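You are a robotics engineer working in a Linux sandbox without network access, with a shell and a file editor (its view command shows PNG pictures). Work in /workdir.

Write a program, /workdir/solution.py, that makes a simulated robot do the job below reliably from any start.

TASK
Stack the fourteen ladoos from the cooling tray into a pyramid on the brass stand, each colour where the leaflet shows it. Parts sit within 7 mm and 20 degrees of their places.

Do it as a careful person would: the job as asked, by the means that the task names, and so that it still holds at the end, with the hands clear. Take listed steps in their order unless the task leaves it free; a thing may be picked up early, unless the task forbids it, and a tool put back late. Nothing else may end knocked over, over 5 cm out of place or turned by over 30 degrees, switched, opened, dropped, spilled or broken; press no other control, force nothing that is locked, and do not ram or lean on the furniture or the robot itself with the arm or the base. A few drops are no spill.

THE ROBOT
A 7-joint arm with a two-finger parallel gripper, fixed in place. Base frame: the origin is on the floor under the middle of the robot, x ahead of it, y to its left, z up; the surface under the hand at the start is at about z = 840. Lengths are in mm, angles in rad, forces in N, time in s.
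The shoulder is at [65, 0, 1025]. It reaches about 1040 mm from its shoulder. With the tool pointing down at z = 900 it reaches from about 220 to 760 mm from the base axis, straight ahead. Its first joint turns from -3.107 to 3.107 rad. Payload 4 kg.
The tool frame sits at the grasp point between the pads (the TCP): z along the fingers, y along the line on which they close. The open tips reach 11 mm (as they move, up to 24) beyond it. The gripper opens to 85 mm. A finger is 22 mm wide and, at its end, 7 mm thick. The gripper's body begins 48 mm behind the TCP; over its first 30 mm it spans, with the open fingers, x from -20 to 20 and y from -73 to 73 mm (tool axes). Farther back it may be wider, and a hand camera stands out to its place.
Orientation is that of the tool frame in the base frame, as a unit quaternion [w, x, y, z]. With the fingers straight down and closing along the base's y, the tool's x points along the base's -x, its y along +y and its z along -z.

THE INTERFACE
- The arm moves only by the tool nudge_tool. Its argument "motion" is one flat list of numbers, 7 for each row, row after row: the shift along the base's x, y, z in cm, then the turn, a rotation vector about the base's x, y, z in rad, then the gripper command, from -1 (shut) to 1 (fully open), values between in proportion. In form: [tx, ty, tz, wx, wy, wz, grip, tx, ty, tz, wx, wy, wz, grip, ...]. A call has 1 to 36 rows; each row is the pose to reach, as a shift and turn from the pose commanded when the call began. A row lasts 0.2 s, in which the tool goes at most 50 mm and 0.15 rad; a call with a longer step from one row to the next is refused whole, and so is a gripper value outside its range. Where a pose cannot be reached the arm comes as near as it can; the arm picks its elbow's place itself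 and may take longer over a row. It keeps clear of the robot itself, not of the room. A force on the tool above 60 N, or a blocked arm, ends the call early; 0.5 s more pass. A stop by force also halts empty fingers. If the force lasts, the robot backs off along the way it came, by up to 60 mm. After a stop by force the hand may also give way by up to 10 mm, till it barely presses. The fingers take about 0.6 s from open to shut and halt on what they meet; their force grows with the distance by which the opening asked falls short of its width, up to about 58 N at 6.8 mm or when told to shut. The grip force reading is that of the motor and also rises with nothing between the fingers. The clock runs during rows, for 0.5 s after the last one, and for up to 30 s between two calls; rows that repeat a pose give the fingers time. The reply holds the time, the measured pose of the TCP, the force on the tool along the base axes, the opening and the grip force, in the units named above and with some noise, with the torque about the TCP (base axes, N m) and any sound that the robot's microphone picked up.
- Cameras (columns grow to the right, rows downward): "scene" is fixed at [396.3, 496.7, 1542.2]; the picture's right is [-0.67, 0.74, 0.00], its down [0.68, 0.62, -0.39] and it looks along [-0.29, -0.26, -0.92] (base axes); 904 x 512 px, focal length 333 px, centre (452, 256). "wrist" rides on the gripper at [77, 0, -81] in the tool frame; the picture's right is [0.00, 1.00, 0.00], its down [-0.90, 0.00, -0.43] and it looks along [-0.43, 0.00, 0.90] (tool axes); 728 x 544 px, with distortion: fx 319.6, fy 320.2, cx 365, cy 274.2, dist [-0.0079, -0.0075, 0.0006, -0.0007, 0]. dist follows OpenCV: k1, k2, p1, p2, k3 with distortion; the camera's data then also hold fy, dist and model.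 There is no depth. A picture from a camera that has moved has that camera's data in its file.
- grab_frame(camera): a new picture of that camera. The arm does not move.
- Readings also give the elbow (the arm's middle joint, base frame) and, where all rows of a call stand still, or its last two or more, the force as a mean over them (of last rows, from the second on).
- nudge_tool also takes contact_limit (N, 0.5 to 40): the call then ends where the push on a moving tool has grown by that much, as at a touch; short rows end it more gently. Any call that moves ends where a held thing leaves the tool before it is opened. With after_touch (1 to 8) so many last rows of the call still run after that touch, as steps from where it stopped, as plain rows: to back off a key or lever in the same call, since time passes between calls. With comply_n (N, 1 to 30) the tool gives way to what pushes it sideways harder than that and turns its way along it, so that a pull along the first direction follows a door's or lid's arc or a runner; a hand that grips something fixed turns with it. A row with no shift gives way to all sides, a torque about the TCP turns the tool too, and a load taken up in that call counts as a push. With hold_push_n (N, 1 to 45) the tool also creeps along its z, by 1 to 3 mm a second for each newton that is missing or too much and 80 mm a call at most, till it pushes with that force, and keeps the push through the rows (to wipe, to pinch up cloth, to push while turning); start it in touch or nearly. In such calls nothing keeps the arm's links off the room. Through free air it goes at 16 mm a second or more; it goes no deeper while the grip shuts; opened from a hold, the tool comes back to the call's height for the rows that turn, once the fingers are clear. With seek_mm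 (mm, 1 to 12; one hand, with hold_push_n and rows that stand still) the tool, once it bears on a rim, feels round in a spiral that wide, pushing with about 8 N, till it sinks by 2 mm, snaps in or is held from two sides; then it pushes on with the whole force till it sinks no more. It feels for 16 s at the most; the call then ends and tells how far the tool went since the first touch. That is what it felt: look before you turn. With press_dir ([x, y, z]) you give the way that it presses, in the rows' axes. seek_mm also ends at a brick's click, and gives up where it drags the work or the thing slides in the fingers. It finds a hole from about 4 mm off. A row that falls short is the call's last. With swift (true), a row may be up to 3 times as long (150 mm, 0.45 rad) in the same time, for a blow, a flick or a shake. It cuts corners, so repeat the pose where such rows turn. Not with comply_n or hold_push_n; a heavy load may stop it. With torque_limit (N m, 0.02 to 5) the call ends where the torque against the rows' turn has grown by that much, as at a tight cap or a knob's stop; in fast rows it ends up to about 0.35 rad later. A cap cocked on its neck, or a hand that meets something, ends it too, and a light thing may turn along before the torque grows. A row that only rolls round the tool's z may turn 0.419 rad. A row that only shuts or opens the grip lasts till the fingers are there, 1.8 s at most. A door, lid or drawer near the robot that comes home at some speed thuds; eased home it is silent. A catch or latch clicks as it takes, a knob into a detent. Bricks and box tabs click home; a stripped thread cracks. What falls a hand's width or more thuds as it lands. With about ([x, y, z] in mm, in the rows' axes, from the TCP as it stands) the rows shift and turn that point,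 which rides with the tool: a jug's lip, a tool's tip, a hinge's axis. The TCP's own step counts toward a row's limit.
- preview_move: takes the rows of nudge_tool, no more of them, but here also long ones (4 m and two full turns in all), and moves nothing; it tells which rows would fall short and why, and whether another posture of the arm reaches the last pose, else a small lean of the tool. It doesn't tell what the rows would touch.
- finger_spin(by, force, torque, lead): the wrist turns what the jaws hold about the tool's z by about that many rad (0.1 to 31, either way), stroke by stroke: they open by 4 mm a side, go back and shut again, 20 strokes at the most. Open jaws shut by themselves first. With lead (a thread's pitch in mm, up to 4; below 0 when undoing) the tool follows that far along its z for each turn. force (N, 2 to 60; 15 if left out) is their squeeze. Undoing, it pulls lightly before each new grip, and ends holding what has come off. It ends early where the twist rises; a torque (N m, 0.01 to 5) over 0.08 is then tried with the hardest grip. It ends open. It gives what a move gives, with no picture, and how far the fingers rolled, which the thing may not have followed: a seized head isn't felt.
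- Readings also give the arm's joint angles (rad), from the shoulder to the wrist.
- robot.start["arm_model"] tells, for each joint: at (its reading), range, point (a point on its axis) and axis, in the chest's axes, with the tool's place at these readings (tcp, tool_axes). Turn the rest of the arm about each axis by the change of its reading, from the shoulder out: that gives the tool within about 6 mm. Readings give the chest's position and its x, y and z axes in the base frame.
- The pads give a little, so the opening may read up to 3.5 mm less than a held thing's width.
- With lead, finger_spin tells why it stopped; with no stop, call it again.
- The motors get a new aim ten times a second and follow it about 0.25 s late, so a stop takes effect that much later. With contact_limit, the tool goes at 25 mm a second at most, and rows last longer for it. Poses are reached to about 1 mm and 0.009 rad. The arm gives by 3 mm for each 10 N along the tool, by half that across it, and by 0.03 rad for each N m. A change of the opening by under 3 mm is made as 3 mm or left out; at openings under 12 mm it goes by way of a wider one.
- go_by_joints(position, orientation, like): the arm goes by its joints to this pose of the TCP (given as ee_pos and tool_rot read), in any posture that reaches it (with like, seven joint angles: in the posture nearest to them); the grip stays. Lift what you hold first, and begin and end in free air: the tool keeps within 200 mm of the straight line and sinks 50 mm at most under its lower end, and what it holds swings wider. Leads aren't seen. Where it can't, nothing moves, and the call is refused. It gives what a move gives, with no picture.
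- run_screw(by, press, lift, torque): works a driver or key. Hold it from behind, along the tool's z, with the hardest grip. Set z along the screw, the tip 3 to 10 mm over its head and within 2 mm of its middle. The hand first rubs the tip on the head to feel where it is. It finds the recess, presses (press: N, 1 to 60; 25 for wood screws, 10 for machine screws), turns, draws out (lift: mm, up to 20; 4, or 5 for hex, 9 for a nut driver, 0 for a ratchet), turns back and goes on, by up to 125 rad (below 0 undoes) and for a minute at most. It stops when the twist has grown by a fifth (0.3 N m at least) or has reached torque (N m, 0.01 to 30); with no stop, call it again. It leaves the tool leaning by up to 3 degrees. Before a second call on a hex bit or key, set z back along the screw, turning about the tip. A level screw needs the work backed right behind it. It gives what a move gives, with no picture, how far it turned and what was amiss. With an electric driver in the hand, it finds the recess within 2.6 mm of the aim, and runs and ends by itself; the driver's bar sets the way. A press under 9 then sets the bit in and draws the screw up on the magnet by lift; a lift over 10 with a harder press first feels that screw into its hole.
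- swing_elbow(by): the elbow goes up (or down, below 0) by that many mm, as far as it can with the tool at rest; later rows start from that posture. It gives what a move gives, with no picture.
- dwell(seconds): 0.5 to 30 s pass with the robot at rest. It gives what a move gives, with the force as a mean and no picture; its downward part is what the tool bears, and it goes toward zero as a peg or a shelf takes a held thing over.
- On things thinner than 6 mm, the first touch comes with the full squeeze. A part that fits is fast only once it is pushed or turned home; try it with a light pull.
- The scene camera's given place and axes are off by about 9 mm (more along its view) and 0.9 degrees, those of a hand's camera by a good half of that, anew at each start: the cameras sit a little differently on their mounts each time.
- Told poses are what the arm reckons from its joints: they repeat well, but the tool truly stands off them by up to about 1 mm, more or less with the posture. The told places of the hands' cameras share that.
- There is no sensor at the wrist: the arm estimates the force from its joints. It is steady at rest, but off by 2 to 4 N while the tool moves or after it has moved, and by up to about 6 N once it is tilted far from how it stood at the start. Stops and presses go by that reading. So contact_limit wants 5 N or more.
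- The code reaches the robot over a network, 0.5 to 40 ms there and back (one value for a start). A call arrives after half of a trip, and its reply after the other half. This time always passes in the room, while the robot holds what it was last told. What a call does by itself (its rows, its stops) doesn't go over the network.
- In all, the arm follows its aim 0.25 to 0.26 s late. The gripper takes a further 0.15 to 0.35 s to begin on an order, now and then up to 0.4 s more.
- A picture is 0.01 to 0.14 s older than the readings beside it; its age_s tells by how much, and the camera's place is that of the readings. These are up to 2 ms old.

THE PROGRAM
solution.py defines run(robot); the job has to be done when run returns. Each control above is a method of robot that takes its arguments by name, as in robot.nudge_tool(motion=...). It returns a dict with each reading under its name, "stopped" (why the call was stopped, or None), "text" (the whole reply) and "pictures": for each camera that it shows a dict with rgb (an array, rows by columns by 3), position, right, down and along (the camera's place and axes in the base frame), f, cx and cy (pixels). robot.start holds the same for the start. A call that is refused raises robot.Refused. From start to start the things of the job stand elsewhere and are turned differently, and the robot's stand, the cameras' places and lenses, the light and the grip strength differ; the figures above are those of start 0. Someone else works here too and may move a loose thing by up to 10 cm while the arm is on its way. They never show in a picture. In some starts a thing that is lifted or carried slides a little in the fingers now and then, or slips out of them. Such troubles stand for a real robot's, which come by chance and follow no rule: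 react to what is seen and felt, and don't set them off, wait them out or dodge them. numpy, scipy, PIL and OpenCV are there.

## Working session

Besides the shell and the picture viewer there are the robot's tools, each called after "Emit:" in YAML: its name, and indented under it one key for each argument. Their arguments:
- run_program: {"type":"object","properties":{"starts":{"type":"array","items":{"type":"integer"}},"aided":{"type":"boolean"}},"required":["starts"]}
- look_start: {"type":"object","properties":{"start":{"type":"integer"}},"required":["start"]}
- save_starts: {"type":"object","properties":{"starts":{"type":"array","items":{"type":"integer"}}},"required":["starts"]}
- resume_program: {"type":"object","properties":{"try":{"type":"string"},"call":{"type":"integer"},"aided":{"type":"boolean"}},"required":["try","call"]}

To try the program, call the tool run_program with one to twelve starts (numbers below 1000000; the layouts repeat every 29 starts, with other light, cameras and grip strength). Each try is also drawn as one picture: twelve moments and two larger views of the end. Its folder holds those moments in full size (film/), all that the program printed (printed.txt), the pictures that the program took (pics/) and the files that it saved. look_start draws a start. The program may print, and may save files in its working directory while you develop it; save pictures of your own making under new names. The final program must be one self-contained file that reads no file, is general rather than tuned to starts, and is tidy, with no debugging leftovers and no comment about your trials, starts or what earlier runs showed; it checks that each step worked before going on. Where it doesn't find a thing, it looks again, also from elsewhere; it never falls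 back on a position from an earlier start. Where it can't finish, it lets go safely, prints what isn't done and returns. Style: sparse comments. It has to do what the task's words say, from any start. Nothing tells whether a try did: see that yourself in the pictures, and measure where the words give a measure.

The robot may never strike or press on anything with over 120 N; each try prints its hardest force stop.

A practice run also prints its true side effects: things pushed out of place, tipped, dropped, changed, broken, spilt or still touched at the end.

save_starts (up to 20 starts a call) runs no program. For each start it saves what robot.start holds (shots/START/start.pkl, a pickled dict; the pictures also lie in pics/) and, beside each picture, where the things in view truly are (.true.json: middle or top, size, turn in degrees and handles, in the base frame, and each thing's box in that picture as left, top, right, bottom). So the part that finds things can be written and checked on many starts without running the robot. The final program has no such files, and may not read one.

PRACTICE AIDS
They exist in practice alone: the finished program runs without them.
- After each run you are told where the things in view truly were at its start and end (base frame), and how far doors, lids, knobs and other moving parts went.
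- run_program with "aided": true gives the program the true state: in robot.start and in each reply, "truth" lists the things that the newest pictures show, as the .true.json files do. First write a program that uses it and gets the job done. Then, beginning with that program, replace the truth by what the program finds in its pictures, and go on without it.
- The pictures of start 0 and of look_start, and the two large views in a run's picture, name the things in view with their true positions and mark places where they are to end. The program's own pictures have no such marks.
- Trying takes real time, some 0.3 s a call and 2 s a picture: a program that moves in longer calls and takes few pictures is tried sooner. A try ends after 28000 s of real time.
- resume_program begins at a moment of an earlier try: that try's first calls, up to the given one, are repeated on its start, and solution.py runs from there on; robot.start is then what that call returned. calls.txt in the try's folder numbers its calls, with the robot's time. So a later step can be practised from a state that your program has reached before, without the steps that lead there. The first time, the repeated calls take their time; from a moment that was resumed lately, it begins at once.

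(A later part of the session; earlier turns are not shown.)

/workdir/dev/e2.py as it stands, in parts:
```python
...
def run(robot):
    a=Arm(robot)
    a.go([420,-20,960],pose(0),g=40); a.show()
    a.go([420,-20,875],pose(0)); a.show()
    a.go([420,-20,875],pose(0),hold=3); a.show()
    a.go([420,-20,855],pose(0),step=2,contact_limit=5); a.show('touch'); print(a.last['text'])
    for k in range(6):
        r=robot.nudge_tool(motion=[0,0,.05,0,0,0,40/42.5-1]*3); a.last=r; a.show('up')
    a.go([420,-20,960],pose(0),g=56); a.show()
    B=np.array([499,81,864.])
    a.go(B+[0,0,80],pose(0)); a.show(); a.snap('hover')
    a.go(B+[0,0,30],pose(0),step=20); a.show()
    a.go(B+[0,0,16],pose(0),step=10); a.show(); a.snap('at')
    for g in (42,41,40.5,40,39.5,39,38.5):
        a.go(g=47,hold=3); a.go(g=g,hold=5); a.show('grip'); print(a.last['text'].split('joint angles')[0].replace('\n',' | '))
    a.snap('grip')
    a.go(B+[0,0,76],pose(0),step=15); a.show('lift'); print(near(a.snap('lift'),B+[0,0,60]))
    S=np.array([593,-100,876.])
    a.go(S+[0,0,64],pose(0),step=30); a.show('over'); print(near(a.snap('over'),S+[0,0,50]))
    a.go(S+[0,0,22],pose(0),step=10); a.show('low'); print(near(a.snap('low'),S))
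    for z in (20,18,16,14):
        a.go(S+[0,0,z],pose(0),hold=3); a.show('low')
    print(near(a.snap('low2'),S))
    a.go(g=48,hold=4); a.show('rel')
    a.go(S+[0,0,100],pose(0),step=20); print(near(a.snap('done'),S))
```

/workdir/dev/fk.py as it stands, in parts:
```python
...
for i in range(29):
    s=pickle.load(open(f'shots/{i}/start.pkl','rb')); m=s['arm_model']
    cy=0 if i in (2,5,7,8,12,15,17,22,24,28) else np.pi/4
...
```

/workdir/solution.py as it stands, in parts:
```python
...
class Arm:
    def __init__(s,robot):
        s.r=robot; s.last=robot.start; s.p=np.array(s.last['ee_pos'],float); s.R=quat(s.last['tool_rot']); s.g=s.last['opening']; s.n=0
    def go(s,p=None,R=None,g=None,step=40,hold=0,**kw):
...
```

Emit:
run_program:
  starts: [8,12]
  aided: true

```text
start 8: the program ran to its end; ended at 502 s after 297 calls; force stops 0; side effects: none; picture: runs/012_start8/film.png
truly, at the start (base frame, mm): date and nut ladoo middle [686.0, 123.0, 864.0], turned 46.0 degrees; almond besan ladoo middle [692.0, 193.0, 864.0], turned -64.0 degrees; date and nut ladoo middle [754.0, 117.0, 864.0], turned 7.0 degrees; almond besan ladoo middle [477.0, 71.0, 864.0], turned -170.0 degrees; almond besan ladoo middle [760.0, 187.0, 864.0], turned 12.0 degrees; almond besan ladoo middle [489.0, 210.0, 864.0], turned 116.0 degrees; date and nut ladoo middle [483.0, 141.0, 864.0], turned -84.0 degrees; almond besan ladoo middle [550.0, 135.0, 864.0], turned 118.0 degrees; date and nut ladoo middle [618.0, 129.0, 864.0], turned -20.0 degrees; coconut rava ladoo middle [624.0, 199.0, 864.0], turned -8.0 degrees; almond besan ladoo middle [680.0, 53.0, 864.0], turned -156.0 degrees; almond besan ladoo middle [544.0, 65.0, 864.0], turned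 20.0 degrees; coconut rava ladoo middle [557.0, 204.0, 864.0], turned -139.0 degrees; saffron boondi ladoo middle [612.0, 59.0, 864.0], turned 47.0 degrees; steel sugar bowl middle [550.0, -310.0, 871.0], turned -90.0 degrees; square brass sweet stand middle [550.0, -100.0, 852.0], turned -90.0 degrees
truly, at the end (base frame, mm): date and nut ladoo middle [686.0, 123.0, 864.0], turned 59.0 degrees; almond besan ladoo middle [692.0, 193.0, 864.0], turned -63.0 degrees; date and nut ladoo middle [754.0, 117.0, 864.0], turned 7.0 degrees; almond besan ladoo middle [477.0, 72.0, 864.0], turned -167.0 degrees; almond besan ladoo middle [760.0, 187.0, 864.0], turned 12.0 degrees; almond besan ladoo middle [489.0, 211.0, 864.0], turned 116.0 degrees; date and nut ladoo middle [483.0, 141.0, 864.0], turned -94.0 degrees; almond besan ladoo middle [551.0, 135.0, 864.0], turned 116.0 degrees; date and nut ladoo middle [619.0, 129.0, 864.0], turned -17.0 degrees; coconut rava ladoo middle [625.0, 199.0, 864.0], turned -3.0 degrees; almond besan ladoo middle [680.0, 53.0, 864.0], turned -163.0 degrees; almond besan ladoo middle [545.0, 65.0, 864.0], turned 17.0 degrees; coconut rava ladoo middle [557.0, 205.0, 864.0], turned -128.0 degrees; saffron boondi ladoo middle [612.0, 59.0, 864.0], turned 46.0 degrees; long steel cooling tray middle [619.0, 130.0, 846.0], turned -95.0 degrees; square brass sweet stand middle [550.0, -100.0, 852.0], turned -90.0 degrees
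[ -0.5  -0.4 -16.2] 39.6 0.4
[ -0.3   0.1 -16.8] 39.6 1.2
[ -0.6   0.3 -16.7] 39.6 0.6
[  1.1   0.1 -16.3] 39.3 0.8
[  1.2   0.1 -16.3] 39.3 1.7
[  0.7  -0.1 -16.9] 39.3 1.2
[ -0.1   0.6 -16.3] 39.3 1.9
[ -0.5  -0.2 -16.2] 39.3 1.9
[ -1.3   0.4 -16.3] 39.3 1.5
(54, 38.3) 2.1 0.7 1.5 1.2 2.4 1.5 1.2 2.0 1.0 1.8 1.4 2.2 2.0 1.9 2.1 1.5 0.8 1.9 1.8 0.7 1.5
(54, 38.5) 1.3 0.5 1.6 1.8 1.4 0.7 0.8 0.7 [(39.6, 0.7), (39.6, 0.1)] 1.7 1.2 1.3 1.2 1.6 1.4 0.8 0.9 1.6 1.0 0.5 1.5
(54, 38.8) 0.8 [(39.6, 0.1), (39.6, 0.0)] 1.2 0.9 1.5 1.3 [(39.6, 0.1), (39.6, 0.0)] 1.2 0.3 1.3 0.9 0.7 0.7 1.2 1.4 0.9 0.3 1.0 0.7 0.7 1.4
(43, 38.3) 2.3 2.2 0.6 2.7 0.6 2.1 1.9 2.1 1.8 0.5 2.0 0.7 2.1 5.2 1.3 1.8 1.1 1.2 2.0 1.2 0.9
(43, 38.5) 1.5 1.3 [(39.3, 0.1), (39.6, 0.5)] 2.1 1.0 1.3 1.4 1.6 1.3 1.1 1.3 0.8 1.0 1.3 4.5 1.1 0.9 1.0 1.7 0.9 5.1
(43, 38.8) 0.9 1.4 0.4 1.2 [(39.6, 1.2), (39.6, 0.1)] 1.1 0.6 1.1 1.0 1.0 0.9 0.5 1.3 1.5 0.7 0.7 1.0 0.7 0.7 1.1 0.8

start 12: the program ran to its end; ended at 500 s after 297 calls; force stops 0; side effects: none; picture: runs/012_start12/film.png
truly, at the start (base frame, mm): date and nut ladoo middle [680.0, 152.0, 864.0], turned 59.0 degrees; almond besan ladoo middle [670.0, 222.0, 864.0], turned -51.0 degrees; date and nut ladoo middle [747.0, 162.0, 864.0], turned 20.0 degrees; almond besan ladoo middle [488.0, 54.0, 864.0], turned -156.0 degrees; almond besan ladoo middle [737.0, 231.0, 864.0], turned 26.0 degrees; almond besan ladoo middle [468.0, 193.0, 864.0], turned 129.0 degrees; date and nut ladoo middle [478.0, 123.0, 864.0], turned -71.0 degrees; almond besan ladoo middle [545.0, 133.0, 864.0], turned 131.0 degrees; date and nut ladoo middle [612.0, 143.0, 864.0], turned -7.0 degrees; coconut rava ladoo middle [602.0, 212.0,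 864.0], turned 5.0 degrees; almond besan ladoo middle [690.0, 83.0, 864.0], turned -143.0 degrees; almond besan ladoo middle [555.0, 64.0, 864.0], turned 33.0 degrees; coconut rava ladoo middle [535.0, 202.0, 864.0], turned -126.0 degrees; saffron boondi ladoo middle [622.0, 73.0, 864.0], turned 60.0 degrees; long steel cooling tray middle [612.0, 143.0, 846.0], turned -82.0 degrees; square brass sweet stand middle [550.0, -100.0, 852.0], turned -90.0 degrees
truly, at the end (base frame, mm): date and nut ladoo middle [680.0, 154.0, 864.0], turned 52.0 degrees; almond besan ladoo middle [670.0, 222.0, 864.0], turned -50.0 degrees; date and nut ladoo middle [747.0, 163.0, 864.0], turned 21.0 degrees; almond besan ladoo middle [489.0, 53.0, 864.0], turned -148.0 degrees; almond besan ladoo middle [737.0, 232.0, 864.0], turned 26.0 degrees; almond besan ladoo middle [468.0, 192.0, 864.0], turned 131.0 degrees; date and nut ladoo middle [478.0, 123.0, 864.0], turned -96.0 degrees; almond besan ladoo middle [545.0, 133.0, 864.0], turned 131.0 degrees; date and nut ladoo middle [613.0, 144.0, 864.0], turned 5.0 degrees; coconut rava ladoo middle [603.0, 212.0, 864.0], turned 6.0 degrees; almond besan ladoo middle [690.0, 84.0, 864.0], turned -144.0 degrees; almond besan ladoo middle [556.0, 63.0, 864.0], turned 30.0 degrees; coconut rava ladoo middle [535.0, 202.0, 864.0], turned -116.0 degrees; saffron boondi ladoo middle [623.0, 74.0, 864.0], turned 61.0 degrees; long steel cooling tray middle [613.0, 143.0, 846.0], turned -82.0 degrees; square brass sweet stand middle [550.0, -100.0, 852.0], turned -90.0 degrees
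[  0.7   0.6 -16.6] 38.7 1.2
[  0.7   0.1 -16. ] 38.7 1.3
[  0.3   0.3 -15.8] 38.7 1.1
[  0.5  -0.3 -16.7] 38.7 1.7
[ -0.1  -0.4 -16.5] 39.2 1.4
[ -0.1   0.4 -16.5] 39.2 1.3
[ -0.3   0.7 -16.8] 38.7 1.7
[  0.4  -0.6 -16.5] 38.7 1.6
[  0.1  -0.2 -17. ] 38.7 1.6
(54, 38.3) 1.4 1.0 2.0 1.6 0.9 0.9 1.9 1.3 1.0 1.7 0.8 1.1 1.6 1.6 0.8 0.5 1.9 2.0 1.5 0.7 1.9
(54, 38.5) 0.9 0.8 1.2 1.7 1.2 1.1 1.5 1.0 0.8 1.4 1.0 1.0 0.9 0.9 0.5 [(39.2, 0.8), (39.2, 0.1)] 1.3 1.4 1.0 0.8 1.1
(54, 38.8) 0.7 1.1 1.0 0.9 0.9 [(39.6, 0.5), (39.6, 0.1)] 0.6 0.7 0.5 1.7 0.7 0.9 1.1 1.2 1.0 0.6 1.1 1.1 1.0 0.5 0.9
(43, 38.3) 1.6 1.4 1.0 0.8 1.9 1.6 1.3 1.6 0.8 [(39.2, 1.2), (38.7, 0.1)] 1.6 1.6 0.6 0.6 1.9 1.2 1.2 0.6 1.7 0.8 1.0
(43, 38.5) 1.1 0.9 0.9 0.8 1.4 0.9 1.1 1.3 1.2 0.9 1.9 1.4 0.8 1.1 1.3 1.2 0.3 1.1 2.1 1.1 1.2
(43, 38.8) 1.1 1.2 0.7 0.4 1.2 1.5 0.7 [(38.7, 1.5), (38.7, 0.0)] 1.6 [(39.2, 0.0), (39.2, 0.6)] 1.0 0.4 0.4 0.4 1.0 0.9 0.9 0.6 1.1 0.4 0.2
```

```bash
cd /workdir
cat > dev/motion.py <<'E'
import itertools

import cv2
import numpy as np
from scipy.optimize import least_squares
from scipy.spatial.transform import Rotation

UP = np.array([0.0, 0.0, 1.0])
COUNTER = 840.0
RADIUS = 20.0
PITCH = 44.0
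RISE = np.sqrt(4 * RADIUS ** 2 - PITCH ** 2 / 2)
TRAY_SEAT = COUNTER + 24
STAND_SEAT = COUNTER + 36

# Openings. Asking for 2 mm under a ladoo's width sets off a squeeze that crushes it.
OPEN, HOLD, RELEASE = 54.0, 38.35, 46.0
TIP = 22.0
REACH = 700.0

# The leaflet's steps: layer, row (+ is back), column (+ is left), kind.
LEAFLET = [
    (0, 1, 0, "besan"), (0, 1, -1, "date"), (0, 1, 1, "date"),
    (0, 0, 0, "besan"), (0, 0, -1, "besan"), (0, 0, 1, "besan"),
    (0, -1, 0, "besan"), (0, -1, -1, "date"), (0, -1, 1, "date"),
    (1, 0.5, -0.5, "besan"), (1, 0.5, 0.5, "coconut"),
    (1, -0.5, -0.5, "coconut"), (1, -0.5, 0.5, "besan"),
    (2, 0, 0, "saffron"),
]


def turn(yaw):
    return Rotation.from_euler("z", yaw).as_matrix()


def attitude(heading, lean=0.0, roll=0.0):
    """Fingers down, camera towards the heading; a lean swings the tips that way."""
    return Rotation.from_euler("ZYX", [heading, -lean, np.pi + roll]).as_matrix()


def hand_boxes(opening):
    """The hand as boxes (low corner, high corner) in the tool frame."""
    pad = opening / 2
    tip = TIP - 0.15 * (opening - 40)
    return np.array([
        [[-11, pad, -16], [11, pad + 7, tip]], [[-11, -pad - 7, -16], [11, -pad, tip]],
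        [[-10, pad, -16], [10, pad + 13, tip - 4]], [[-10, -pad - 13, -16], [10, -pad, tip - 4]],
        [[-20, -pad - 28, -45], [20, pad + 28, -16]],
        [[-20, -64, -70], [20, 64, -45]],
        [[-20, -71, -95], [20, 71, -70]],
        [[-56, -46, -330], [46, 46, -95]],
        [[60, -15, -112], [105, 15, -70]],
        [[35, -48, -175], [76, 48, -135]],
    ], float)


def hand_corners(pos, rot, opening):
    boxes = hand_boxes(opening)
    picks = np.array(list(itertools.product((0, 1), repeat=3)))
    return boxes[:, picks, np.arange(3)].reshape(-1, 3) @ rot.T + pos


def hand_distance(pos, rot, opening, points):
    """The least distance between the hand and any of the points."""
    if not len(points):
        return np.inf
    boxes = hand_boxes(opening)
    local = ((np.asarray(points) - pos) @ rot)[:, None]
    outside = np.maximum(np.maximum(boxes[:, 0] - local, local - boxes[:, 1]), 0)
    return np.linalg.norm(outside, axis=2).min()


class Arm:
    def __init__(self, robot):
        self.robot = robot
        self.grip = robot.start["opening"]
        model = robot.start["arm_model"]
        self.shoulder = np.array(model["point"][0]) * [1, 1, 0] + robot.start["chest position"]
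        self.hand_length = np.linalg.norm(np.subtract(model["tcp"], model["point"][5]))
        self.take(robot.start, True)

    def take(self, reply, reset=False):
        self.reply = reply
        self.pos = np.array(reply["ee_pos"], float)
        self.rot = Rotation.from_quat(np.roll(reply["tool_rot"], -1)).as_matrix()
        if reset:
            self.aim, self.aim_rot = self.pos, self.rot

    def stretch(self, pos, rot):
        return np.linalg.norm(pos - rot[:, 2] * self.hand_length - self.shoulder)

    def move(self, *legs, grip=None, touch=None):
        """Runs legs of (position, attitude, mm a row); false if the arm was stopped."""
        self.grip = self.grip if grip is None else grip
        poses, at, at_rot = [], self.aim, self.aim_rot
        for pos, rot, step in legs:
            swing = Rotation.from_matrix(rot @ at_rot.T).as_rotvec()
            rows = int(max(np.linalg.norm(pos - at) / step, np.linalg.norm(swing) / 0.13)) + 1
            for part in np.arange(1, rows + 1) / rows:
                poses.append((at + part * (pos - at), Rotation.from_rotvec(part * swing).as_matrix() @ at_rot))
            poses.append((pos, rot))
            at, at_rot = pos, rot
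        poses = poses or [(at, at_rot)] * 4
        limit = {} if touch is None else {"contact_limit": touch}
        while poses:
            motion = []
            while poses and len(motion) < 36 * 7:
                swing = Rotation.from_matrix(poses[0][1] @ self.aim_rot.T).as_rotvec()
                if np.linalg.norm(swing) > 2.8:
                    break
                at, at_rot = poses.pop(0)
                motion += [*(at - self.aim) / 10, *swing, min(1.0, self.grip / 42.5 - 1)]
            reply = self.robot.nudge_tool(motion=[float(x) for x in motion], **limit)
            self.take(reply, bool(reply["stopped"]))
            if reply["stopped"]:
                return False
            # The commanded pose isn't told: keep its estimate tied to the readings.
            lag = self.pos - at
            gain = 1.0 if np.linalg.norm(lag) > 3 else 0.25
            twist = Rotation.from_matrix(self.rot @ at_rot.T).as_rotvec()
            self.aim = at + gain * lag
            self.aim_rot = Rotation.from_rotvec(gain * twist).as_matrix() @ at_rot
        return True
E
cat > dev/aided.py <<'E'

import pickle
class Job:
    def __init__(s,robot):
        s.robot=robot; s.arm=Arm(robot); s.log=[]; s.known={}
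    def look(s,tag,cam='wrist'):
        r=s.robot.grab_frame(camera=cam); p=dict(r['pictures'][cam]); p['png']=cv2.imencode('.png',p.pop('rgb'))[1]
        s.truth=r['truth']
        s.log.append(dict(tag=tag,cam=cam,pic=p,truth=r['truth'],pos=s.arm.pos,rot=s.arm.rot,opening=s.arm.reply['opening'],t=s.arm.reply['time_s'],q=s.arm.reply['joint angles'],elbow=s.arm.reply['elbow']))
        for t in r['truth']:
            if 'stand' in t['name']:
                S=np.array(t['centre'])*[1,1,0]; az=np.arctan2(S[1],S[0]); y=np.radians(t['yaw']); y=az+(y-az+np.pi/4)%(np.pi/2)-np.pi/4
                if hasattr(s,'S') and np.linalg.norm(S-s.S)>2: print('STAND MOVED',tag,s.S,S)
                s.S=S; s.yaw=y
            if 'ladoo' not in t['name']:
                if t['name'] in s.known and np.linalg.norm(np.subtract(t['centre'],s.known[t['name']]))>3: print('MOVED',tag,t['name'],s.known[t['name']],t['centre'],t['yaw'])
                s.known[t['name']]=t['centre']
        return [([k for k in ('besan','date','coconut','saffron') if k in t['name']][0],np.array(t['centre'])) for t in r['truth'] if 'ladoo' in t['name']]
    def at(s,u,v,z): return s.S+turn(s.yaw)@[u,v,z]
    def att(s,h,l=0,r=0): return attitude(s.yaw+np.radians(h),np.radians(l),np.radians(r))
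    def seat(s,k):
        l,i,j,_=LEAFLET[k]; return s.at(i*PITCH,j*PITCH,STAND_SEAT+l*RISE)
    def set_down(s,k,held,placed):
        best=None
        for h in (0,-45,45,-90,90):
            R=s.att(h)
            for drop in np.arange(.5,8,.5):
                p=s.seat(k)+drop*UP-R@held
                c=min(hand_distance(p,R,o,placed) for o in (40,RELEASE))-RADIUS
                score=min(c,4)-.6*drop-abs(h)*.002
                if best is None or score>best[0]: best=(score,p,R,h,drop,c)
        return best
    def grasp(s,B,held,others,h0):
        best=None; V=turn(s.yaw)[:,1]
        for h,l,r in itertools.product(range(-90,91,15),(-10,0,10,15,20,25,30),(0,-8,8)):
            R=s.att(h,l,r); p=B-R@held
            wall=s.wall-(hand_corners(p,R,OPEN)@V).max()
            near=hand_distance(p,R,OPEN,others)-RADIUS
            st=max(s.arm.stretch(p,R),s.arm.stretch(p+60*UP,R),s.arm.stretch(p-70*R[:,2],R))
            cost=max(0,25-wall)**2+2*max(0,9-near)**2+max(0,st-REACH)**2+(l/6)**2+(r/2)**2+((h-h0)/40)**2
            if best is None or cost<best[0]: best=(cost,p,R,(h,l,r),round(wall),round(near),round(st))
        return best
    def run(s):
        a=s.arm; robot=s.robot
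        s.look('start','scene'); s.look('start')
        if not hasattr(s,'S'):
            az=.6; a.move((np.array([400*np.cos(az)+60,400*np.sin(az),1100]),a.rot,40)); s.look('search')
        V=turn(s.yaw)[:,1]; s.wall=s.S@V+398
        P=s.at(-50,30,1040); left=(a.pos-s.S)@V
        if left>130: a.move((a.pos+(P-a.pos)*(left-130)/(left-30)*[1,1,0]+max(0,1040-a.pos[2])*UP,a.rot,45))
        az=np.arctan2(P[1],P[0]-60)
        r=robot.go_by_joints(position=P.tolist(),orientation=np.roll(Rotation.from_matrix(s.att(0)).as_quat(),1).tolist(),like=[az,.35,0,1.4,0,1.4,0]); a.take(r,True)
        print('joints',r['joint angles'],r['stopped'])
        s.look('cal0')
        for n,(u,v,z,h,l) in enumerate(((0,-30,960,90,0),(-40,0,935,0,0),(0,40,960,-90,0),(70,220,1060,-90,0),(60,230,990,0,20))):
            a.move((s.at(u,v,z),s.att(h,l),45),grip=85.); L=s.look('cal%d'%(n+1))
            if n==3: loose=L
        print(len(loose))
        placed=[]; lost=0
        for k,(layer,i,j,kind) in enumerate(LEAFLET):
            opts=[np.array([x,0,TIP-d]) for x in (0,4.) for d in (5.,6.,7.5)]
            held=max(opts,key=lambda h:s.set_down(k,h,placed)[0]-.3*h[0]-.55*h[2]); h0=s.set_down(k,held,placed)[3]
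            c=[n for n,l in enumerate(loose) if l[0]==kind]
            if not c: print('none left'); break
            n=min(c,key=lambda n:np.linalg.norm(loose[n][1]-s.S)); B=loose.pop(n)[1]
            for tr in range(3):
                g=s.grasp(B,held,[l[1] for l in loose]+placed,h0); _,p,R=g[:3]
                a.move((p-70*R[:,2],R,45),grip=OPEN); L=s.look('hover%d'%k)
                B2=min((l[1] for l in L if l[0]==kind),key=lambda c:np.linalg.norm(c-B))
                if np.linalg.norm(B2-B)<3: break
                print('LADOO MOVED',k,B,B2); B=B2; loose=[l for l in L if l[1][2]<870 and l[1] is not B2]
            a.move((p,R,15)); L=s.look('at%d'%k)
            B2=min((l[1] for l in L),key=lambda c:np.linalg.norm(c-B))
            if np.linalg.norm(B2-B)>3: print('MOVED LATE',k,B,B2)
            a.move(grip=HOLD); gf=a.reply['grasp_force']
            _,q,Q,h,drop,c=s.set_down(k,held,placed)
            top=max([TRAY_SEAT]+[x[2] for x in placed]+[STAND_SEAT-10])+52+held[2]
            top=max(top,q[2]+35)
            ok=a.move((p*[1,1,0]+(TRAY_SEAT+52+held[2])*UP,R,20),(q*[1,1,0]+top*UP,Q,30))
            if not ok: print('STOP carry',k,a.reply['stopped'],a.pos,a.reply['time_s'],a.reply['opening'])
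            L=s.look('over%d'%k); Bh=min((l[1] for l in L),key=lambda c:np.linalg.norm(c-a.pos)); now=(Bh-a.pos)@a.rot
            if np.linalg.norm(now-held)>15:
                print('LOST',k,kind,now.round(1),[l[1].tolist() for l in L if l[0]==kind]); robot.dwell(seconds=2); s.look('lost','scene')
                a.move((s.at(20,150,1080),s.att(-90),45),grip=85.); L=s.look('lost'); print([l[1].tolist() for l in L if l[0]==kind]); return
            if np.linalg.norm(now-held)>2.5: print('SLID',k,kind,held,now.round(1)); _,q,Q,h,drop,c=s.set_down(k,now*[1,0,1],placed)
            ok=a.move((q*[1,1,0]+top*UP,Q,30),(q+8*UP,Q,15),(q,Q,4))
            if not ok: print('STOP down',k,a.reply['stopped'],a.pos)
            L=s.look('low%d'%k); Bh=min((l[1] for l in L),key=lambda c:np.linalg.norm(c-a.pos)); now2=(Bh-a.pos)@a.rot; F=a.reply['wrist_force']
            if np.linalg.norm(now2-now)>2.5: print('SLID low',k,now.round(1),now2.round(1))
            a.move(grip=RELEASE)
            a.move((q+40*UP,Q,15),(s.at(-60,0,max(975,q[2]+50)),s.att(0),40)); L=s.look('done%d'%k)
            Bh=min((l[1] for l in L),key=lambda c:np.linalg.norm(c-s.seat(k))); e=Bh-s.seat(k)
            s.log[-1]['note']=(k,kind,held.tolist(),g[3:],h,drop,round(c,1),gf,F,e.round(1).tolist())
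            if np.linalg.norm(e)>2.5: print('OFF',s.log[-1]['note'])
            placed.append(s.seat(k))
        a.move((s.at(-60,0,1060),s.att(0),40),grip=85.); s.look('end'); print('finished',a.reply['joint angles'])
def run(robot):
    j=Job(robot)
    try: j.run()
    finally: pickle.dump(j.log,open('log.pkl','wb'))
E
cat dev/motion.py dev/aided.py > solution.py
```

```text
(no output)
```

Emit:
run_program:
  starts: [22,16]
  aided: true

```text
start 22: the program crashed; ended at 159 s after 112 calls; force stops 0; side effects: none; picture: runs/013_start22/film.png
truly, at the start (base frame, mm): date and nut ladoo middle [720.0, 266.0, 864.0], turned 51.0 degrees; almond besan ladoo middle [720.0, 336.0, 864.0], turned -58.0 degrees; date and nut ladoo middle [788.0, 266.0, 864.0], turned 13.0 degrees; almond besan ladoo middle [517.0, 194.0, 864.0], turned -164.0 degrees; almond besan ladoo middle [788.0, 336.0, 864.0], turned 18.0 degrees; almond besan ladoo middle [516.0, 334.0, 864.0], turned 121.0 degrees; date and nut ladoo middle [516.0, 264.0, 864.0], turned -79.0 degrees; almond besan ladoo middle [584.0, 264.0, 864.0], turned 123.0 degrees; date and nut ladoo middle [652.0, 265.0, 864.0], turned -15.0 degrees; coconut rava ladoo middle [652.0, 335.0, 864.0], turned -2.0 degrees; almond besan ladoo middle [721.0, 196.0, 864.0], turned -151.0 degrees; almond besan ladoo middle [585.0, 194.0, 864.0], turned 26.0 degrees; coconut rava ladoo middle [584.0, 334.0, 864.0], turned -133.0 degrees; saffron boondi ladoo middle [653.0, 195.0, 864.0], turned 52.0 degrees; square brass sweet stand middle [600.0, 0.0, 852.0], turned -90.0 degrees; long steel cooling tray middle [652.0, 265.0, 846.0], turned -89.0 degrees
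truly, at the end (base frame, mm): date and nut ladoo middle [555.0, -44.0, 876.0], turned 49.0 degrees; almond besan ladoo middle [720.0, 336.0, 864.0], turned -58.0 degrees; date and nut ladoo middle [788.0, 266.0, 864.0], turned 13.0 degrees; almond besan ladoo middle [600.0, 0.0, 876.0], turned -164.0 degrees; almond besan ladoo middle [788.0, 336.0, 864.0], turned 18.0 degrees; almond besan ladoo middle [556.0, 0.0, 876.0], turned -156.0 degrees; date and nut ladoo middle [645.0, 44.0, 876.0], turned -112.0 degrees; almond besan ladoo middle [600.0, 44.0, 876.0], turned 127.0 degrees; date and nut ladoo middle [646.0, -45.0, 876.0], turned -51.0 degrees; coconut rava ladoo middle [652.0, 335.0, 864.0], turned -3.0 degrees; almond besan ladoo middle [600.0, -45.0, 876.0], turned -142.0 degrees; almond besan ladoo middle [646.0, 0.0, 876.0], turned 26.0 degrees; coconut rava ladoo middle [584.0, 334.0, 864.0], turned -141.0 degrees; saffron boondi ladoo middle [653.0, 195.0, 864.0], turned 53.0 degrees; long steel cooling tray middle [653.0, 265.0, 846.0], turned -89.0 degrees; ladoo pyramid leaflet middle [1034.0, 127.0, 973.0], turned -96.0 degrees
joints [0.068, 0.447, 0.016, 1.299, -0.007, 1.398, -0.049] None
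14
Traceback (most recent call last):
  File "solution.py", line 222, in run
    try: j.run()
         ~~~~~^^
  File "solution.py", line 191, in run
    a.move((p-70*R[:,2],R,45),grip=OPEN); L=s.look('hover%d'%k)
                                            ~~~~~~^^^^^^^^^^^^^
  File "solution.py", line 141, in look
    return [([k for k in ('besan','date','coconut','saffron') if k in t['name']][0],np.array(t['centre'])) for t in r['truth'] if 'ladoo' in t['name']]
             ~~~~~~~~~~~~~~~~~~~~~~~~~~~~~~~~~~~~~~~~~~~~~~~~~~~~~~~~~~~~~~~~~~~^^^
IndexError: list index out of range

start 16: the program crashed; ended at 161 s after 114 calls; force stops 0; side effects: none; picture: runs/013_start16/film.png
truly, at the start (base frame, mm): date and nut ladoo middle [366.0, 639.0, 864.0], turned 91.0 degrees; almond besan ladoo middle [321.0, 692.0, 864.0], turned -19.0 degrees; date and nut ladoo middle [418.0, 683.0, 864.0], turned 52.0 degrees; almond besan ladoo middle [255.0, 454.0, 864.0], turned -125.0 degrees; almond besan ladoo middle [373.0, 736.0, 864.0], turned 57.0 degrees; almond besan ladoo middle [165.0, 561.0, 864.0], turned 161.0 degrees; date and nut ladoo middle [210.0, 507.0, 864.0], turned -39.0 degrees; almond besan ladoo middle [262.0, 551.0, 864.0], turned 163.0 degrees; date and nut ladoo middle [314.0, 595.0, 864.0], turned 25.0 degrees; coconut rava ladoo middle [269.0, 649.0, 864.0], turned 37.0 degrees; almond besan ladoo middle [411.0, 585.0, 864.0], turned -111.0 degrees; almond besan ladoo middle [307.0, 498.0, 864.0], turned 65.0 degrees; coconut rava ladoo middle [217.0, 605.0, 864.0], turned -94.0 degrees; saffron boondi ladoo middle [359.0, 541.0, 864.0], turned 92.0 degrees; long steel cooling tray middle [314.0, 595.0, 846.0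], turned -50.0 degrees
truly, at the end (base frame, mm): date and nut ladoo middle [459.0, 453.0, 876.0], turned 17.0 degrees; almond besan ladoo middle [428.0, 356.0, 876.0], turned -44.0 degrees; date and nut ladoo middle [418.0, 683.0, 864.0], turned 52.0 degrees; almond besan ladoo middle [491.0, 358.0, 876.0], turned -122.0 degrees; almond besan ladoo middle [373.0, 736.0, 864.0], turned 58.0 degrees; almond besan ladoo middle [165.0, 561.0, 864.0], turned 161.0 degrees; date and nut ladoo middle [459.0, 325.0, 876.0], turned -76.0 degrees; almond besan ladoo middle [427.0, 420.0, 876.0], turned 158.0 degrees; date and nut ladoo middle [524.0, 389.0, 876.0], turned -6.0 degrees; coconut rava ladoo middle [269.0, 649.0, 864.0], turned 37.0 degrees; almond besan ladoo middle [460.0, 389.0, 876.0], turned -121.0 degrees; almond besan ladoo middle [492.0, 421.0, 876.0], turned 67.0 degrees; coconut rava ladoo middle [217.0, 605.0, 864.0], turned -101.0 degrees; saffron boondi ladoo middle [359.0, 541.0, 864.0], turned 93.0 degrees; long steel cooling tray middle [314.0, 595.0, 846.0], turned -50.0 degrees; ladoo pyramid leaflet middle [651.0, 790.0, 973.0], turned -44.0 degrees
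joints [0.885, 0.487, 0.091, 1.234, -0.037, 1.422, -0.009] None
14
Traceback (most recent call last):
  File "solution.py", line 222, in run
    try: j.run()
         ~~~~~^^
  File "solution.py", line 191, in run
    a.move((p-70*R[:,2],R,45),grip=OPEN); L=s.look('hover%d'%k)
                                            ~~~~~~^^^^^^^^^^^^^
  File "solution.py", line 141, in look
    return [([k for k in ('besan','date','coconut','saffron') if k in t['name']][0],np.array(t['centre'])) for t in r['truth'] if 'ladoo' in t['name']]
             ~~~~~~~~~~~~~~~~~~~~~~~~~~~~~~~~~~~~~~~~~~~~~~~~~~~~~~~~~~~~~~~~~~~^^^
IndexError: list index out of range
```

```bash
cd /workdir; sed -i "s/for t in r\['truth'\] if 'ladoo' in t\['name'\]\]/for t in r['truth'] if t['name'].endswith('ladoo')]/; s/if 'ladoo' not in t\['name'\]:/if not t['name'].endswith('ladoo'):/" dev/aided.py; cat dev/motion.py dev/aided.py > solution.py
```

```text
(no output)
```

Emit:
run_program:
  starts: [22,16,15,26,0,17]
  aided: true

```text
start 22: the program ran to its end; ended at 260 s after 184 calls; force stops 0; side effects: none; picture: runs/014_start22/film.png
truly, at the start (base frame, mm): date and nut ladoo middle [720.0, 266.0, 864.0], turned 51.0 degrees; almond besan ladoo middle [720.0, 336.0, 864.0], turned -58.0 degrees; date and nut ladoo middle [788.0, 266.0, 864.0], turned 13.0 degrees; almond besan ladoo middle [517.0, 194.0, 864.0], turned -164.0 degrees; almond besan ladoo middle [788.0, 336.0, 864.0], turned 18.0 degrees; almond besan ladoo middle [516.0, 334.0, 864.0], turned 121.0 degrees; date and nut ladoo middle [516.0, 264.0, 864.0], turned -79.0 degrees; almond besan ladoo middle [584.0, 264.0, 864.0], turned 123.0 degrees; date and nut ladoo middle [652.0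, 265.0, 864.0], turned -15.0 degrees; coconut rava ladoo middle [652.0, 335.0, 864.0], turned -2.0 degrees; almond besan ladoo middle [721.0, 196.0, 864.0], turned -151.0 degrees; almond besan ladoo middle [585.0, 194.0, 864.0], turned 26.0 degrees; coconut rava ladoo middle [584.0, 334.0, 864.0], turned -133.0 degrees; saffron boondi ladoo middle [653.0, 195.0, 864.0], turned 52.0 degrees; square brass sweet stand middle [600.0, 0.0, 852.0], turned -90.0 degrees; long steel cooling tray middle [652.0, 265.0, 846.0], turned -89.0 degrees
truly, at the end (base frame, mm): date and nut ladoo middle [554.0, -45.0, 876.0], turned 42.0 degrees; almond besan ladoo middle [623.0, -23.0, 899.0], turned -112.0 degrees; date and nut ladoo middle [554.0, 46.0, 876.0], turned -33.0 degrees; almond besan ladoo middle [599.0, 0.0, 876.0], turned -175.0 degrees; almond besan ladoo middle [577.0, 23.0, 900.0], turned -73.0 degrees; almond besan ladoo middle [554.0, 0.0, 876.0], turned -155.0 degrees; date and nut ladoo middle [646.0, 45.0, 876.0], turned -33.0 degrees; almond besan ladoo middle [599.0, 46.0, 876.0], turned 127.0 degrees; date and nut ladoo middle [646.0, -46.0, 876.0], turned -46.0 degrees; coconut rava ladoo middle [577.0, -23.0, 900.0], turned 58.0 degrees; almond besan ladoo middle [599.0, -46.0, 876.0], turned -141.0 degrees; almond besan ladoo middle [646.0, 1.0, 876.0], turned 23.0 degrees; coconut rava ladoo middle [622.0, 23.0, 900.0], turned 142.0 degrees; saffron boondi ladoo middle [600.0, 0.0, 923.0], turned 54.0 degrees; square brass sweet stand middle [600.0, 0.0, 852.0], turned -90.0 degrees; steel sugar bowl middle [600.0, -210.0, 871.0], turned -90.0 degrees
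joints [0.068, 0.447, 0.016, 1.299, -0.007, 1.398, -0.049] None
14
OFF (9, 'besan', [0.0, 0.0, 17.0], ((45, 30, 8), 27, 7, 634), 0, np.float64(1.0), np.float64(3.8), 4.5, [-0.9, 0.6, 0.3], [1.0, -1.0, -2.1])
OFF (13, 'saffron', [0.0, 0.0, 17.0], ((0, 0, 0), 132, 78, 667), 0, np.float64(1.0), np.float64(3.8), 3.8, [0.7, 1.4, 0.0], [0.0, 0.0, -3.3])
finished [0.003, 0.41, 0.01, 1.288, -0.007, 1.443, 0.009]

start 16: the program ran to its end; ended at 257 s after 186 calls; force stops 0; side effects: none; picture: runs/014_start16/film.png
truly, at the start (base frame, mm): date and nut ladoo middle [366.0, 639.0, 864.0], turned 91.0 degrees; almond besan ladoo middle [321.0, 692.0, 864.0], turned -19.0 degrees; date and nut ladoo middle [418.0, 683.0, 864.0], turned 52.0 degrees; almond besan ladoo middle [255.0, 454.0, 864.0], turned -125.0 degrees; almond besan ladoo middle [373.0, 736.0, 864.0], turned 57.0 degrees; almond besan ladoo middle [165.0, 561.0, 864.0], turned 161.0 degrees; date and nut ladoo middle [210.0, 507.0, 864.0], turned -39.0 degrees; almond besan ladoo middle [262.0, 551.0, 864.0], turned 163.0 degrees; date and nut ladoo middle [314.0, 595.0, 864.0], turned 25.0 degrees; coconut rava ladoo middle [269.0, 649.0, 864.0], turned 37.0 degrees; almond besan ladoo middle [411.0, 585.0, 864.0], turned -111.0 degrees; almond besan ladoo middle [307.0, 498.0, 864.0], turned 65.0 degrees; coconut rava ladoo middle [217.0, 605.0, 864.0], turned -94.0 degrees; saffron boondi ladoo middle [359.0, 541.0, 864.0], turned 92.0 degrees; long steel cooling tray middle [314.0, 595.0, 846.0], turned -50.0 degrees
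truly, at the end (base frame, mm): date and nut ladoo middle [460.0, 454.0, 876.0], turned 20.0 degrees; almond besan ladoo middle [427.0, 357.0, 876.0], turned -58.0 degrees; date and nut ladoo middle [395.0, 389.0, 876.0], turned 3.0 degrees; almond besan ladoo middle [491.0, 356.0, 876.0], turned -116.0 degrees; almond besan ladoo middle [427.0, 389.0, 900.0], turned -2.0 degrees; almond besan ladoo middle [491.0, 389.0, 899.0], turned -107.0 degrees; date and nut ladoo middle [460.0, 324.0, 876.0], turned -81.0 degrees; almond besan ladoo middle [427.0, 421.0, 876.0], turned 164.0 degrees; date and nut ladoo middle [524.0, 389.0, 876.0], turned -9.0 degrees; coconut rava ladoo middle [460.0, 421.0, 900.0], turned -5.0 degrees; almond besan ladoo middle [492.0, 421.0, 876.0], turned 57.0 degrees; coconut rava ladoo middle [459.0, 357.0, 900.0], turned -110.0 degrees; saffron boondi ladoo middle [460.0, 389.0, 923.0], turned 99.0 degrees; square brass sweet stand middle [460.0, 389.0, 852.0], turned -45.0 degrees; steel sugar bowl middle [608.0, 240.0, 871.0], turned -45.0 degrees; long steel cooling tray middle [314.0, 595.0, 846.0], turned -50.0 degrees
joints [0.885, 0.487, 0.091, 1.234, -0.037, 1.422, -0.009] None
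14
OFF (13, 'saffron', [0.0, 0.0, 17.0], ((0, 0, 0), 148, 63, 661), 0, np.float64(1.0), np.float64(3.8), 5.2, [1.8, 0.5, 2.4], [0.0, 0.0, -3.3])
finished [0.724, 0.457, -0.066, 1.218, 0.024, 1.466, -0.002]

start 15: the program ran to its end; ended at 252 s after 185 calls; force stops 0; side effects: none; picture: runs/014_start15/film.png
truly, at the start (base frame, mm): date and nut ladoo middle [694.0, 113.0, 864.0], turned 50.0 degrees; almond besan ladoo middle [694.0, 183.0, 864.0], turned -59.0 degrees; date and nut ladoo middle [762.0, 113.0, 864.0], turned 12.0 degrees; almond besan ladoo middle [489.0, 45.0, 864.0], turned -165.0 degrees; almond besan ladoo middle [762.0, 183.0, 864.0], turned 17.0 degrees; almond besan ladoo middle [490.0, 185.0, 864.0], turned 120.0 degrees; date and nut ladoo middle [490.0, 115.0, 864.0], turned -79.0 degrees; almond besan ladoo middle [558.0, 114.0, 864.0], turned 122.0 degrees; date and nut ladoo middle [626.0, 114.0, 864.0], turned -16.0 degrees; coconut rava ladoo middle [626.0, 184.0, 864.0], turned -3.0 degrees; almond besan ladoo middle [693.0, 43.0, 864.0], turned -152.0 degrees; almond besan ladoo middle [557.0, 44.0, 864.0], turned 25.0 degrees; coconut rava ladoo middle [558.0, 184.0, 864.0], turned -134.0 degrees; saffron boondi ladoo middle [625.0, 44.0, 864.0], turned 51.0 degrees; square brass sweet stand middle [550.0, -100.0, 852.0], turned -90.0 degrees; long steel cooling tray middle [626.0, 114.0, 846.0], turned -90.0 degrees
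truly, at the end (base frame, mm): date and nut ladoo middle [504.0, -146.0, 876.0], turned 51.0 degrees; almond besan ladoo middle [573.0, -123.0, 899.0], turned -58.0 degrees; date and nut ladoo middle [504.0, -54.0, 876.0], turned -34.0 degrees; almond besan ladoo middle [549.0, -100.0, 876.0], turned -167.0 degrees; almond besan ladoo middle [527.0, -77.0, 900.0], turned -44.0 degrees; almond besan ladoo middle [504.0, -100.0, 876.0], turned 121.0 degrees; date and nut ladoo middle [596.0, -146.0, 876.0], turned -82.0 degrees; almond besan ladoo middle [549.0, -54.0, 876.0], turned 123.0 degrees; date and nut ladoo middle [596.0, -54.0, 876.0], turned -42.0 degrees; coconut rava ladoo middle [527.0, -123.0, 900.0], turned 4.0 degrees; almond besan ladoo middle [549.0, -145.0, 876.0], turned -166.0 degrees; almond besan ladoo middle [596.0, -100.0, 876.0], turned 18.0 degrees; coconut rava ladoo middle [572.0, -77.0, 899.0], turned -176.0 degrees; saffron boondi ladoo middle [550.0, -100.0, 923.0], turned 52.0 degrees; square brass sweet stand middle [550.0, -100.0, 852.0], turned -90.0 degrees; steel sugar bowl middle [550.0, -310.0, 871.0], turned -90.0 degrees
joints [-0.255, 0.346, -0.133, 1.457, 0.044, 1.342, 0.119] None
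14
OFF (9, 'besan', [0.0, 0.0, 17.0], ((0, 0, 0), 44, 38, 701), 0, np.float64(1.0), np.float64(3.8), 3.0, [-1.0, 1.4, 0.4], [1.0, -1.0, -2.1])
OFF (13, 'saffron', [0.0, 0.0, 17.0], ((0, 0, 0), 183, 31, 614), 0, np.float64(1.0), np.float64(3.8), 5.5, [-0.2, -0.1, 1.5], [0.0, 0.0, -3.3])
finished [-0.389, 0.332, -0.227, 1.419, 0.072, 1.4, 0.164]

start 26: the program ran to its end; ended at 264 s after 187 calls; force stops 0; side effects: none; picture: runs/014_start26/film.png
truly, at the start (base frame, mm): date and nut ladoo middle [378.0, 601.0, 864.0], turned 96.0 degrees; almond besan ladoo middle [328.0, 650.0, 864.0], turned -13.0 degrees; date and nut ladoo middle [425.0, 650.0, 864.0], turned 58.0 degrees; almond besan ladoo middle [285.0, 407.0, 864.0], turned -119.0 degrees; almond besan ladoo middle [375.0, 699.0, 864.0], turned 63.0 degrees; almond besan ladoo middle [185.0, 505.0, 864.0], turned 166.0 degrees; date and nut ladoo middle [235.0, 456.0, 864.0], turned -33.0 degrees; almond besan ladoo middle [283.0, 504.0, 864.0], turned 168.0 degrees; date and nut ladoo middle [330.0, 553.0, 864.0], turned 30.0 degrees; coconut rava ladoo middle [280.0, 602.0, 864.0], turned 43.0 degrees; almond besan ladoo middle [428.0, 553.0, 864.0], turned -106.0 degrees; almond besan ladoo middle [333.0, 455.0, 864.0], turned 71.0 degrees; coconut rava ladoo middle [233.0, 553.0, 864.0], turned -88.0 degrees; saffron boondi ladoo middle [380.0, 504.0, 864.0], turned 97.0 degrees; steel sugar bowl middle [608.0, 170.0, 871.0], turned -45.0 degrees; steel raisin bowl middle [711.0, 11.0, 860.0], turned -45.0 degrees
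truly, at the end (base frame, mm): date and nut ladoo middle [460.0, 254.0, 876.0], turned 93.0 degrees; almond besan ladoo middle [491.0, 318.0, 899.0], turned 42.0 degrees; date and nut ladoo middle [395.0, 318.0, 876.0], turned 5.0 degrees; almond besan ladoo middle [427.0, 318.0, 900.0], turned -29.0 degrees; almond besan ladoo middle [427.0, 286.0, 876.0], turned -115.0 degrees; date and nut ladoo middle [524.0, 318.0, 876.0], turned -27.0 degrees; almond besan ladoo middle [427.0, 350.0, 876.0], turned 164.0 degrees; date and nut ladoo middle [460.0, 383.0, 876.0], turned 5.0 degrees; coconut rava ladoo middle [459.0, 286.0, 900.0], turned 98.0 degrees; almond besan ladoo middle [492.0, 285.0, 876.0], turned -87.0 degrees; almond besan ladoo middle [492.0, 351.0, 876.0], turned 77.0 degrees; coconut rava ladoo middle [459.0, 350.0, 899.0], turned -23.0 degrees; saffron boondi ladoo middle [460.0, 318.0, 923.0], turned 105.0 degrees; square brass sweet stand middle [460.0, 318.0, 852.0], turned -45.0 degrees; steel sugar bowl middle [608.0, 170.0, 871.0], turned -45.0 degrees; long steel cooling tray middle [330.0, 553.0, 846.0], turned -44.0 degrees
joints [0.663, 0.372, -0.084, 1.417, 0.028, 1.353, 0.037] None
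14
OFF (13, 'saffron', [0.0, 0.0, 17.0], ((0, 0, 0), 139, 72, 642), 0, np.float64(1.0), np.float64(3.8), 4.1, [1.7, -0.9, -1.0], [0.0, 0.0, -3.3])
finished [0.504, 0.354, -0.22, 1.386, 0.08, 1.41, 0.058]

start 0: the program ran to its end; ended at 262 s after 186 calls; force stops 0; side effects: none; picture: runs/014_start0/film.png
truly, at the start (base frame, mm): date and nut ladoo middle [354.0, 633.0, 864.0], turned 103.0 degrees; almond besan ladoo middle [299.0, 675.0, 864.0], turned -6.0 degrees; date and nut ladoo middle [396.0, 687.0, 864.0], turned 65.0 degrees; almond besan ladoo middle [286.0, 428.0, 864.0], turned -112.0 degrees; almond besan ladoo middle [340.0, 729.0, 864.0], turned 70.0 degrees; almond besan ladoo middle [175.0, 513.0, 864.0], turned 173.0 degrees; date and nut ladoo middle [230.0, 471.0, 864.0], turned -27.0 degrees; almond besan ladoo middle [271.0, 525.0, 864.0], turned 175.0 degrees; date and nut ladoo middle [313.0, 579.0, 864.0], turned 37.0 degrees; coconut rava ladoo middle [257.0, 621.0, 864.0], turned 50.0 degrees; almond besan ladoo middle [410.0, 590.0, 864.0], turned -99.0 degrees; almond besan ladoo middle [327.0, 482.0, 864.0], turned 78.0 degrees; coconut rava ladoo middle [216.0, 567.0, 864.0], turned -81.0 degrees; saffron boondi ladoo middle [368.0, 536.0, 864.0], turned 104.0 degrees
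truly, at the end (base frame, mm): date and nut ladoo middle [424.0, 289.0, 876.0], turned 102.0 degrees; almond besan ladoo middle [456.0, 354.0, 899.0], turned -43.0 degrees; date and nut ladoo middle [360.0, 354.0, 876.0], turned 19.0 degrees; almond besan ladoo middle [456.0, 386.0, 876.0], turned -109.0 degrees; almond besan ladoo middle [392.0, 353.0, 900.0], turned -20.0 degrees; almond besan ladoo middle [392.0, 322.0, 876.0], turned 172.0 degrees; date and nut ladoo middle [489.0, 354.0, 876.0], turned -34.0 degrees; almond besan ladoo middle [456.0, 321.0, 876.0], turned 171.0 degrees; date and nut ladoo middle [424.0, 418.0, 876.0], turned -6.0 degrees; coconut rava ladoo middle [424.0, 321.0, 900.0], turned 11.0 degrees; almond besan ladoo middle [392.0, 386.0, 876.0], turned -120.0 degrees; coconut rava ladoo middle [424.0, 386.0, 900.0], turned 86.0 degrees; saffron boondi ladoo middle [424.0, 354.0, 923.0], turned 104.0 degrees; square brass sweet stand middle [424.0, 354.0, 852.0], turned -45.0 degrees; steel sugar bowl middle [573.0, 205.0, 871.0], turned -45.0 degrees; long steel cooling tray middle [313.0, 578.0, 846.0], turned -37.0 degrees
joints [0.826, 0.368, -0.01, 1.419, 0.005, 1.354, -0.051] None
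14
OFF (13, 'saffron', [0.0, 0.0, 17.0], ((0, 0, 0), 159, 57, 662), 0, np.float64(1.0), np.float64(3.8), 5.3, [-0.6, 0.3, 1.9], [0.0, 0.0, -3.3])
finished [0.614, 0.344, -0.22, 1.4, 0.073, 1.401, -0.051]

start 17: the program ran to its end; ended at 256 s after 184 calls; force stops 0; side effects: none; picture: runs/014_start17/film.png
truly, at the start (base frame, mm): date and nut ladoo middle [705.0, 135.0, 864.0], turned 54.0 degrees; almond besan ladoo middle [700.0, 205.0, 864.0], turned -55.0 degrees; date and nut ladoo middle [773.0, 139.0, 864.0], turned 16.0 degrees; almond besan ladoo middle [505.0, 53.0, 864.0], turned -161.0 degrees; almond besan ladoo middle [768.0, 209.0, 864.0], turned 21.0 degrees; almond besan ladoo middle [497.0, 192.0, 864.0], turned 124.0 degrees; date and nut ladoo middle [501.0, 123.0, 864.0], turned -76.0 degrees; almond besan ladoo middle [569.0, 127.0, 864.0], turned 126.0 degrees; date and nut ladoo middle [637.0, 131.0, 864.0], turned -12.0 degrees; coconut rava ladoo middle [633.0, 201.0, 864.0], turned 0.0 degrees; almond besan ladoo middle [709.0, 65.0, 864.0], turned -148.0 degrees; almond besan ladoo middle [573.0, 57.0, 864.0], turned 29.0 degrees; coconut rava ladoo middle [565.0, 197.0, 864.0], turned -130.0 degrees; saffron boondi ladoo middle [641.0, 61.0, 864.0], turned 55.0 degrees; square brass sweet stand middle [550.0, -100.0, 852.0], turned -90.0 degrees; long steel cooling tray middle [637.0, 131.0, 846.0], turned -87.0 degrees
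truly, at the end (base frame, mm): date and nut ladoo middle [504.0, -146.0, 876.0], turned 53.0 degrees; almond besan ladoo middle [573.0, -123.0, 899.0], turned -90.0 degrees; date and nut ladoo middle [504.0, -54.0, 876.0], turned -44.0 degrees; almond besan ladoo middle [550.0, -99.0, 876.0], turned -168.0 degrees; almond besan ladoo middle [527.0, -77.0, 900.0], turned -54.0 degrees; almond besan ladoo middle [504.0, -100.0, 876.0], turned 124.0 degrees; date and nut ladoo middle [596.0, -146.0, 876.0], turned -81.0 degrees; almond besan ladoo middle [550.0, -146.0, 876.0], turned 124.0 degrees; date and nut ladoo middle [596.0, -54.0, 876.0], turned -39.0 degrees; coconut rava ladoo middle [527.0, -123.0, 899.0], turned 7.0 degrees; almond besan ladoo middle [549.0, -54.0, 876.0], turned -128.0 degrees; almond besan ladoo middle [596.0, -100.0, 876.0], turned 27.0 degrees; coconut rava ladoo middle [573.0, -77.0, 900.0], turned 151.0 degrees; saffron boondi ladoo middle [550.0, -100.0, 923.0], turned 56.0 degrees; square brass sweet stand middle [550.0, -100.0, 852.0], turned -90.0 degrees; steel sugar bowl middle [550.0, -310.0, 871.0], turned -90.0 degrees
joints [-0.23, 0.342, -0.106, 1.461, 0.042, 1.339, 0.124] None
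14
OFF (9, 'besan', [0.0, 0.0, 17.0], ((30, 10, 0), 27, 25, 655), 0, np.float64(1.0), np.float64(3.8), 3.9, [-2.3, 0.5, 0.4], [1.0, -1.0, -2.1])
OFF (13, 'saffron', [0.0, 0.0, 17.0], ((0, 0, 0), 166, 51, 630), 0, np.float64(1.0), np.float64(3.8), 6.3, [-0.1, 1.5, 0.6], [0.0, 0.0, -3.3])
finished [-0.403, 0.332, -0.246, 1.421, 0.082, 1.396, 0.155]
```

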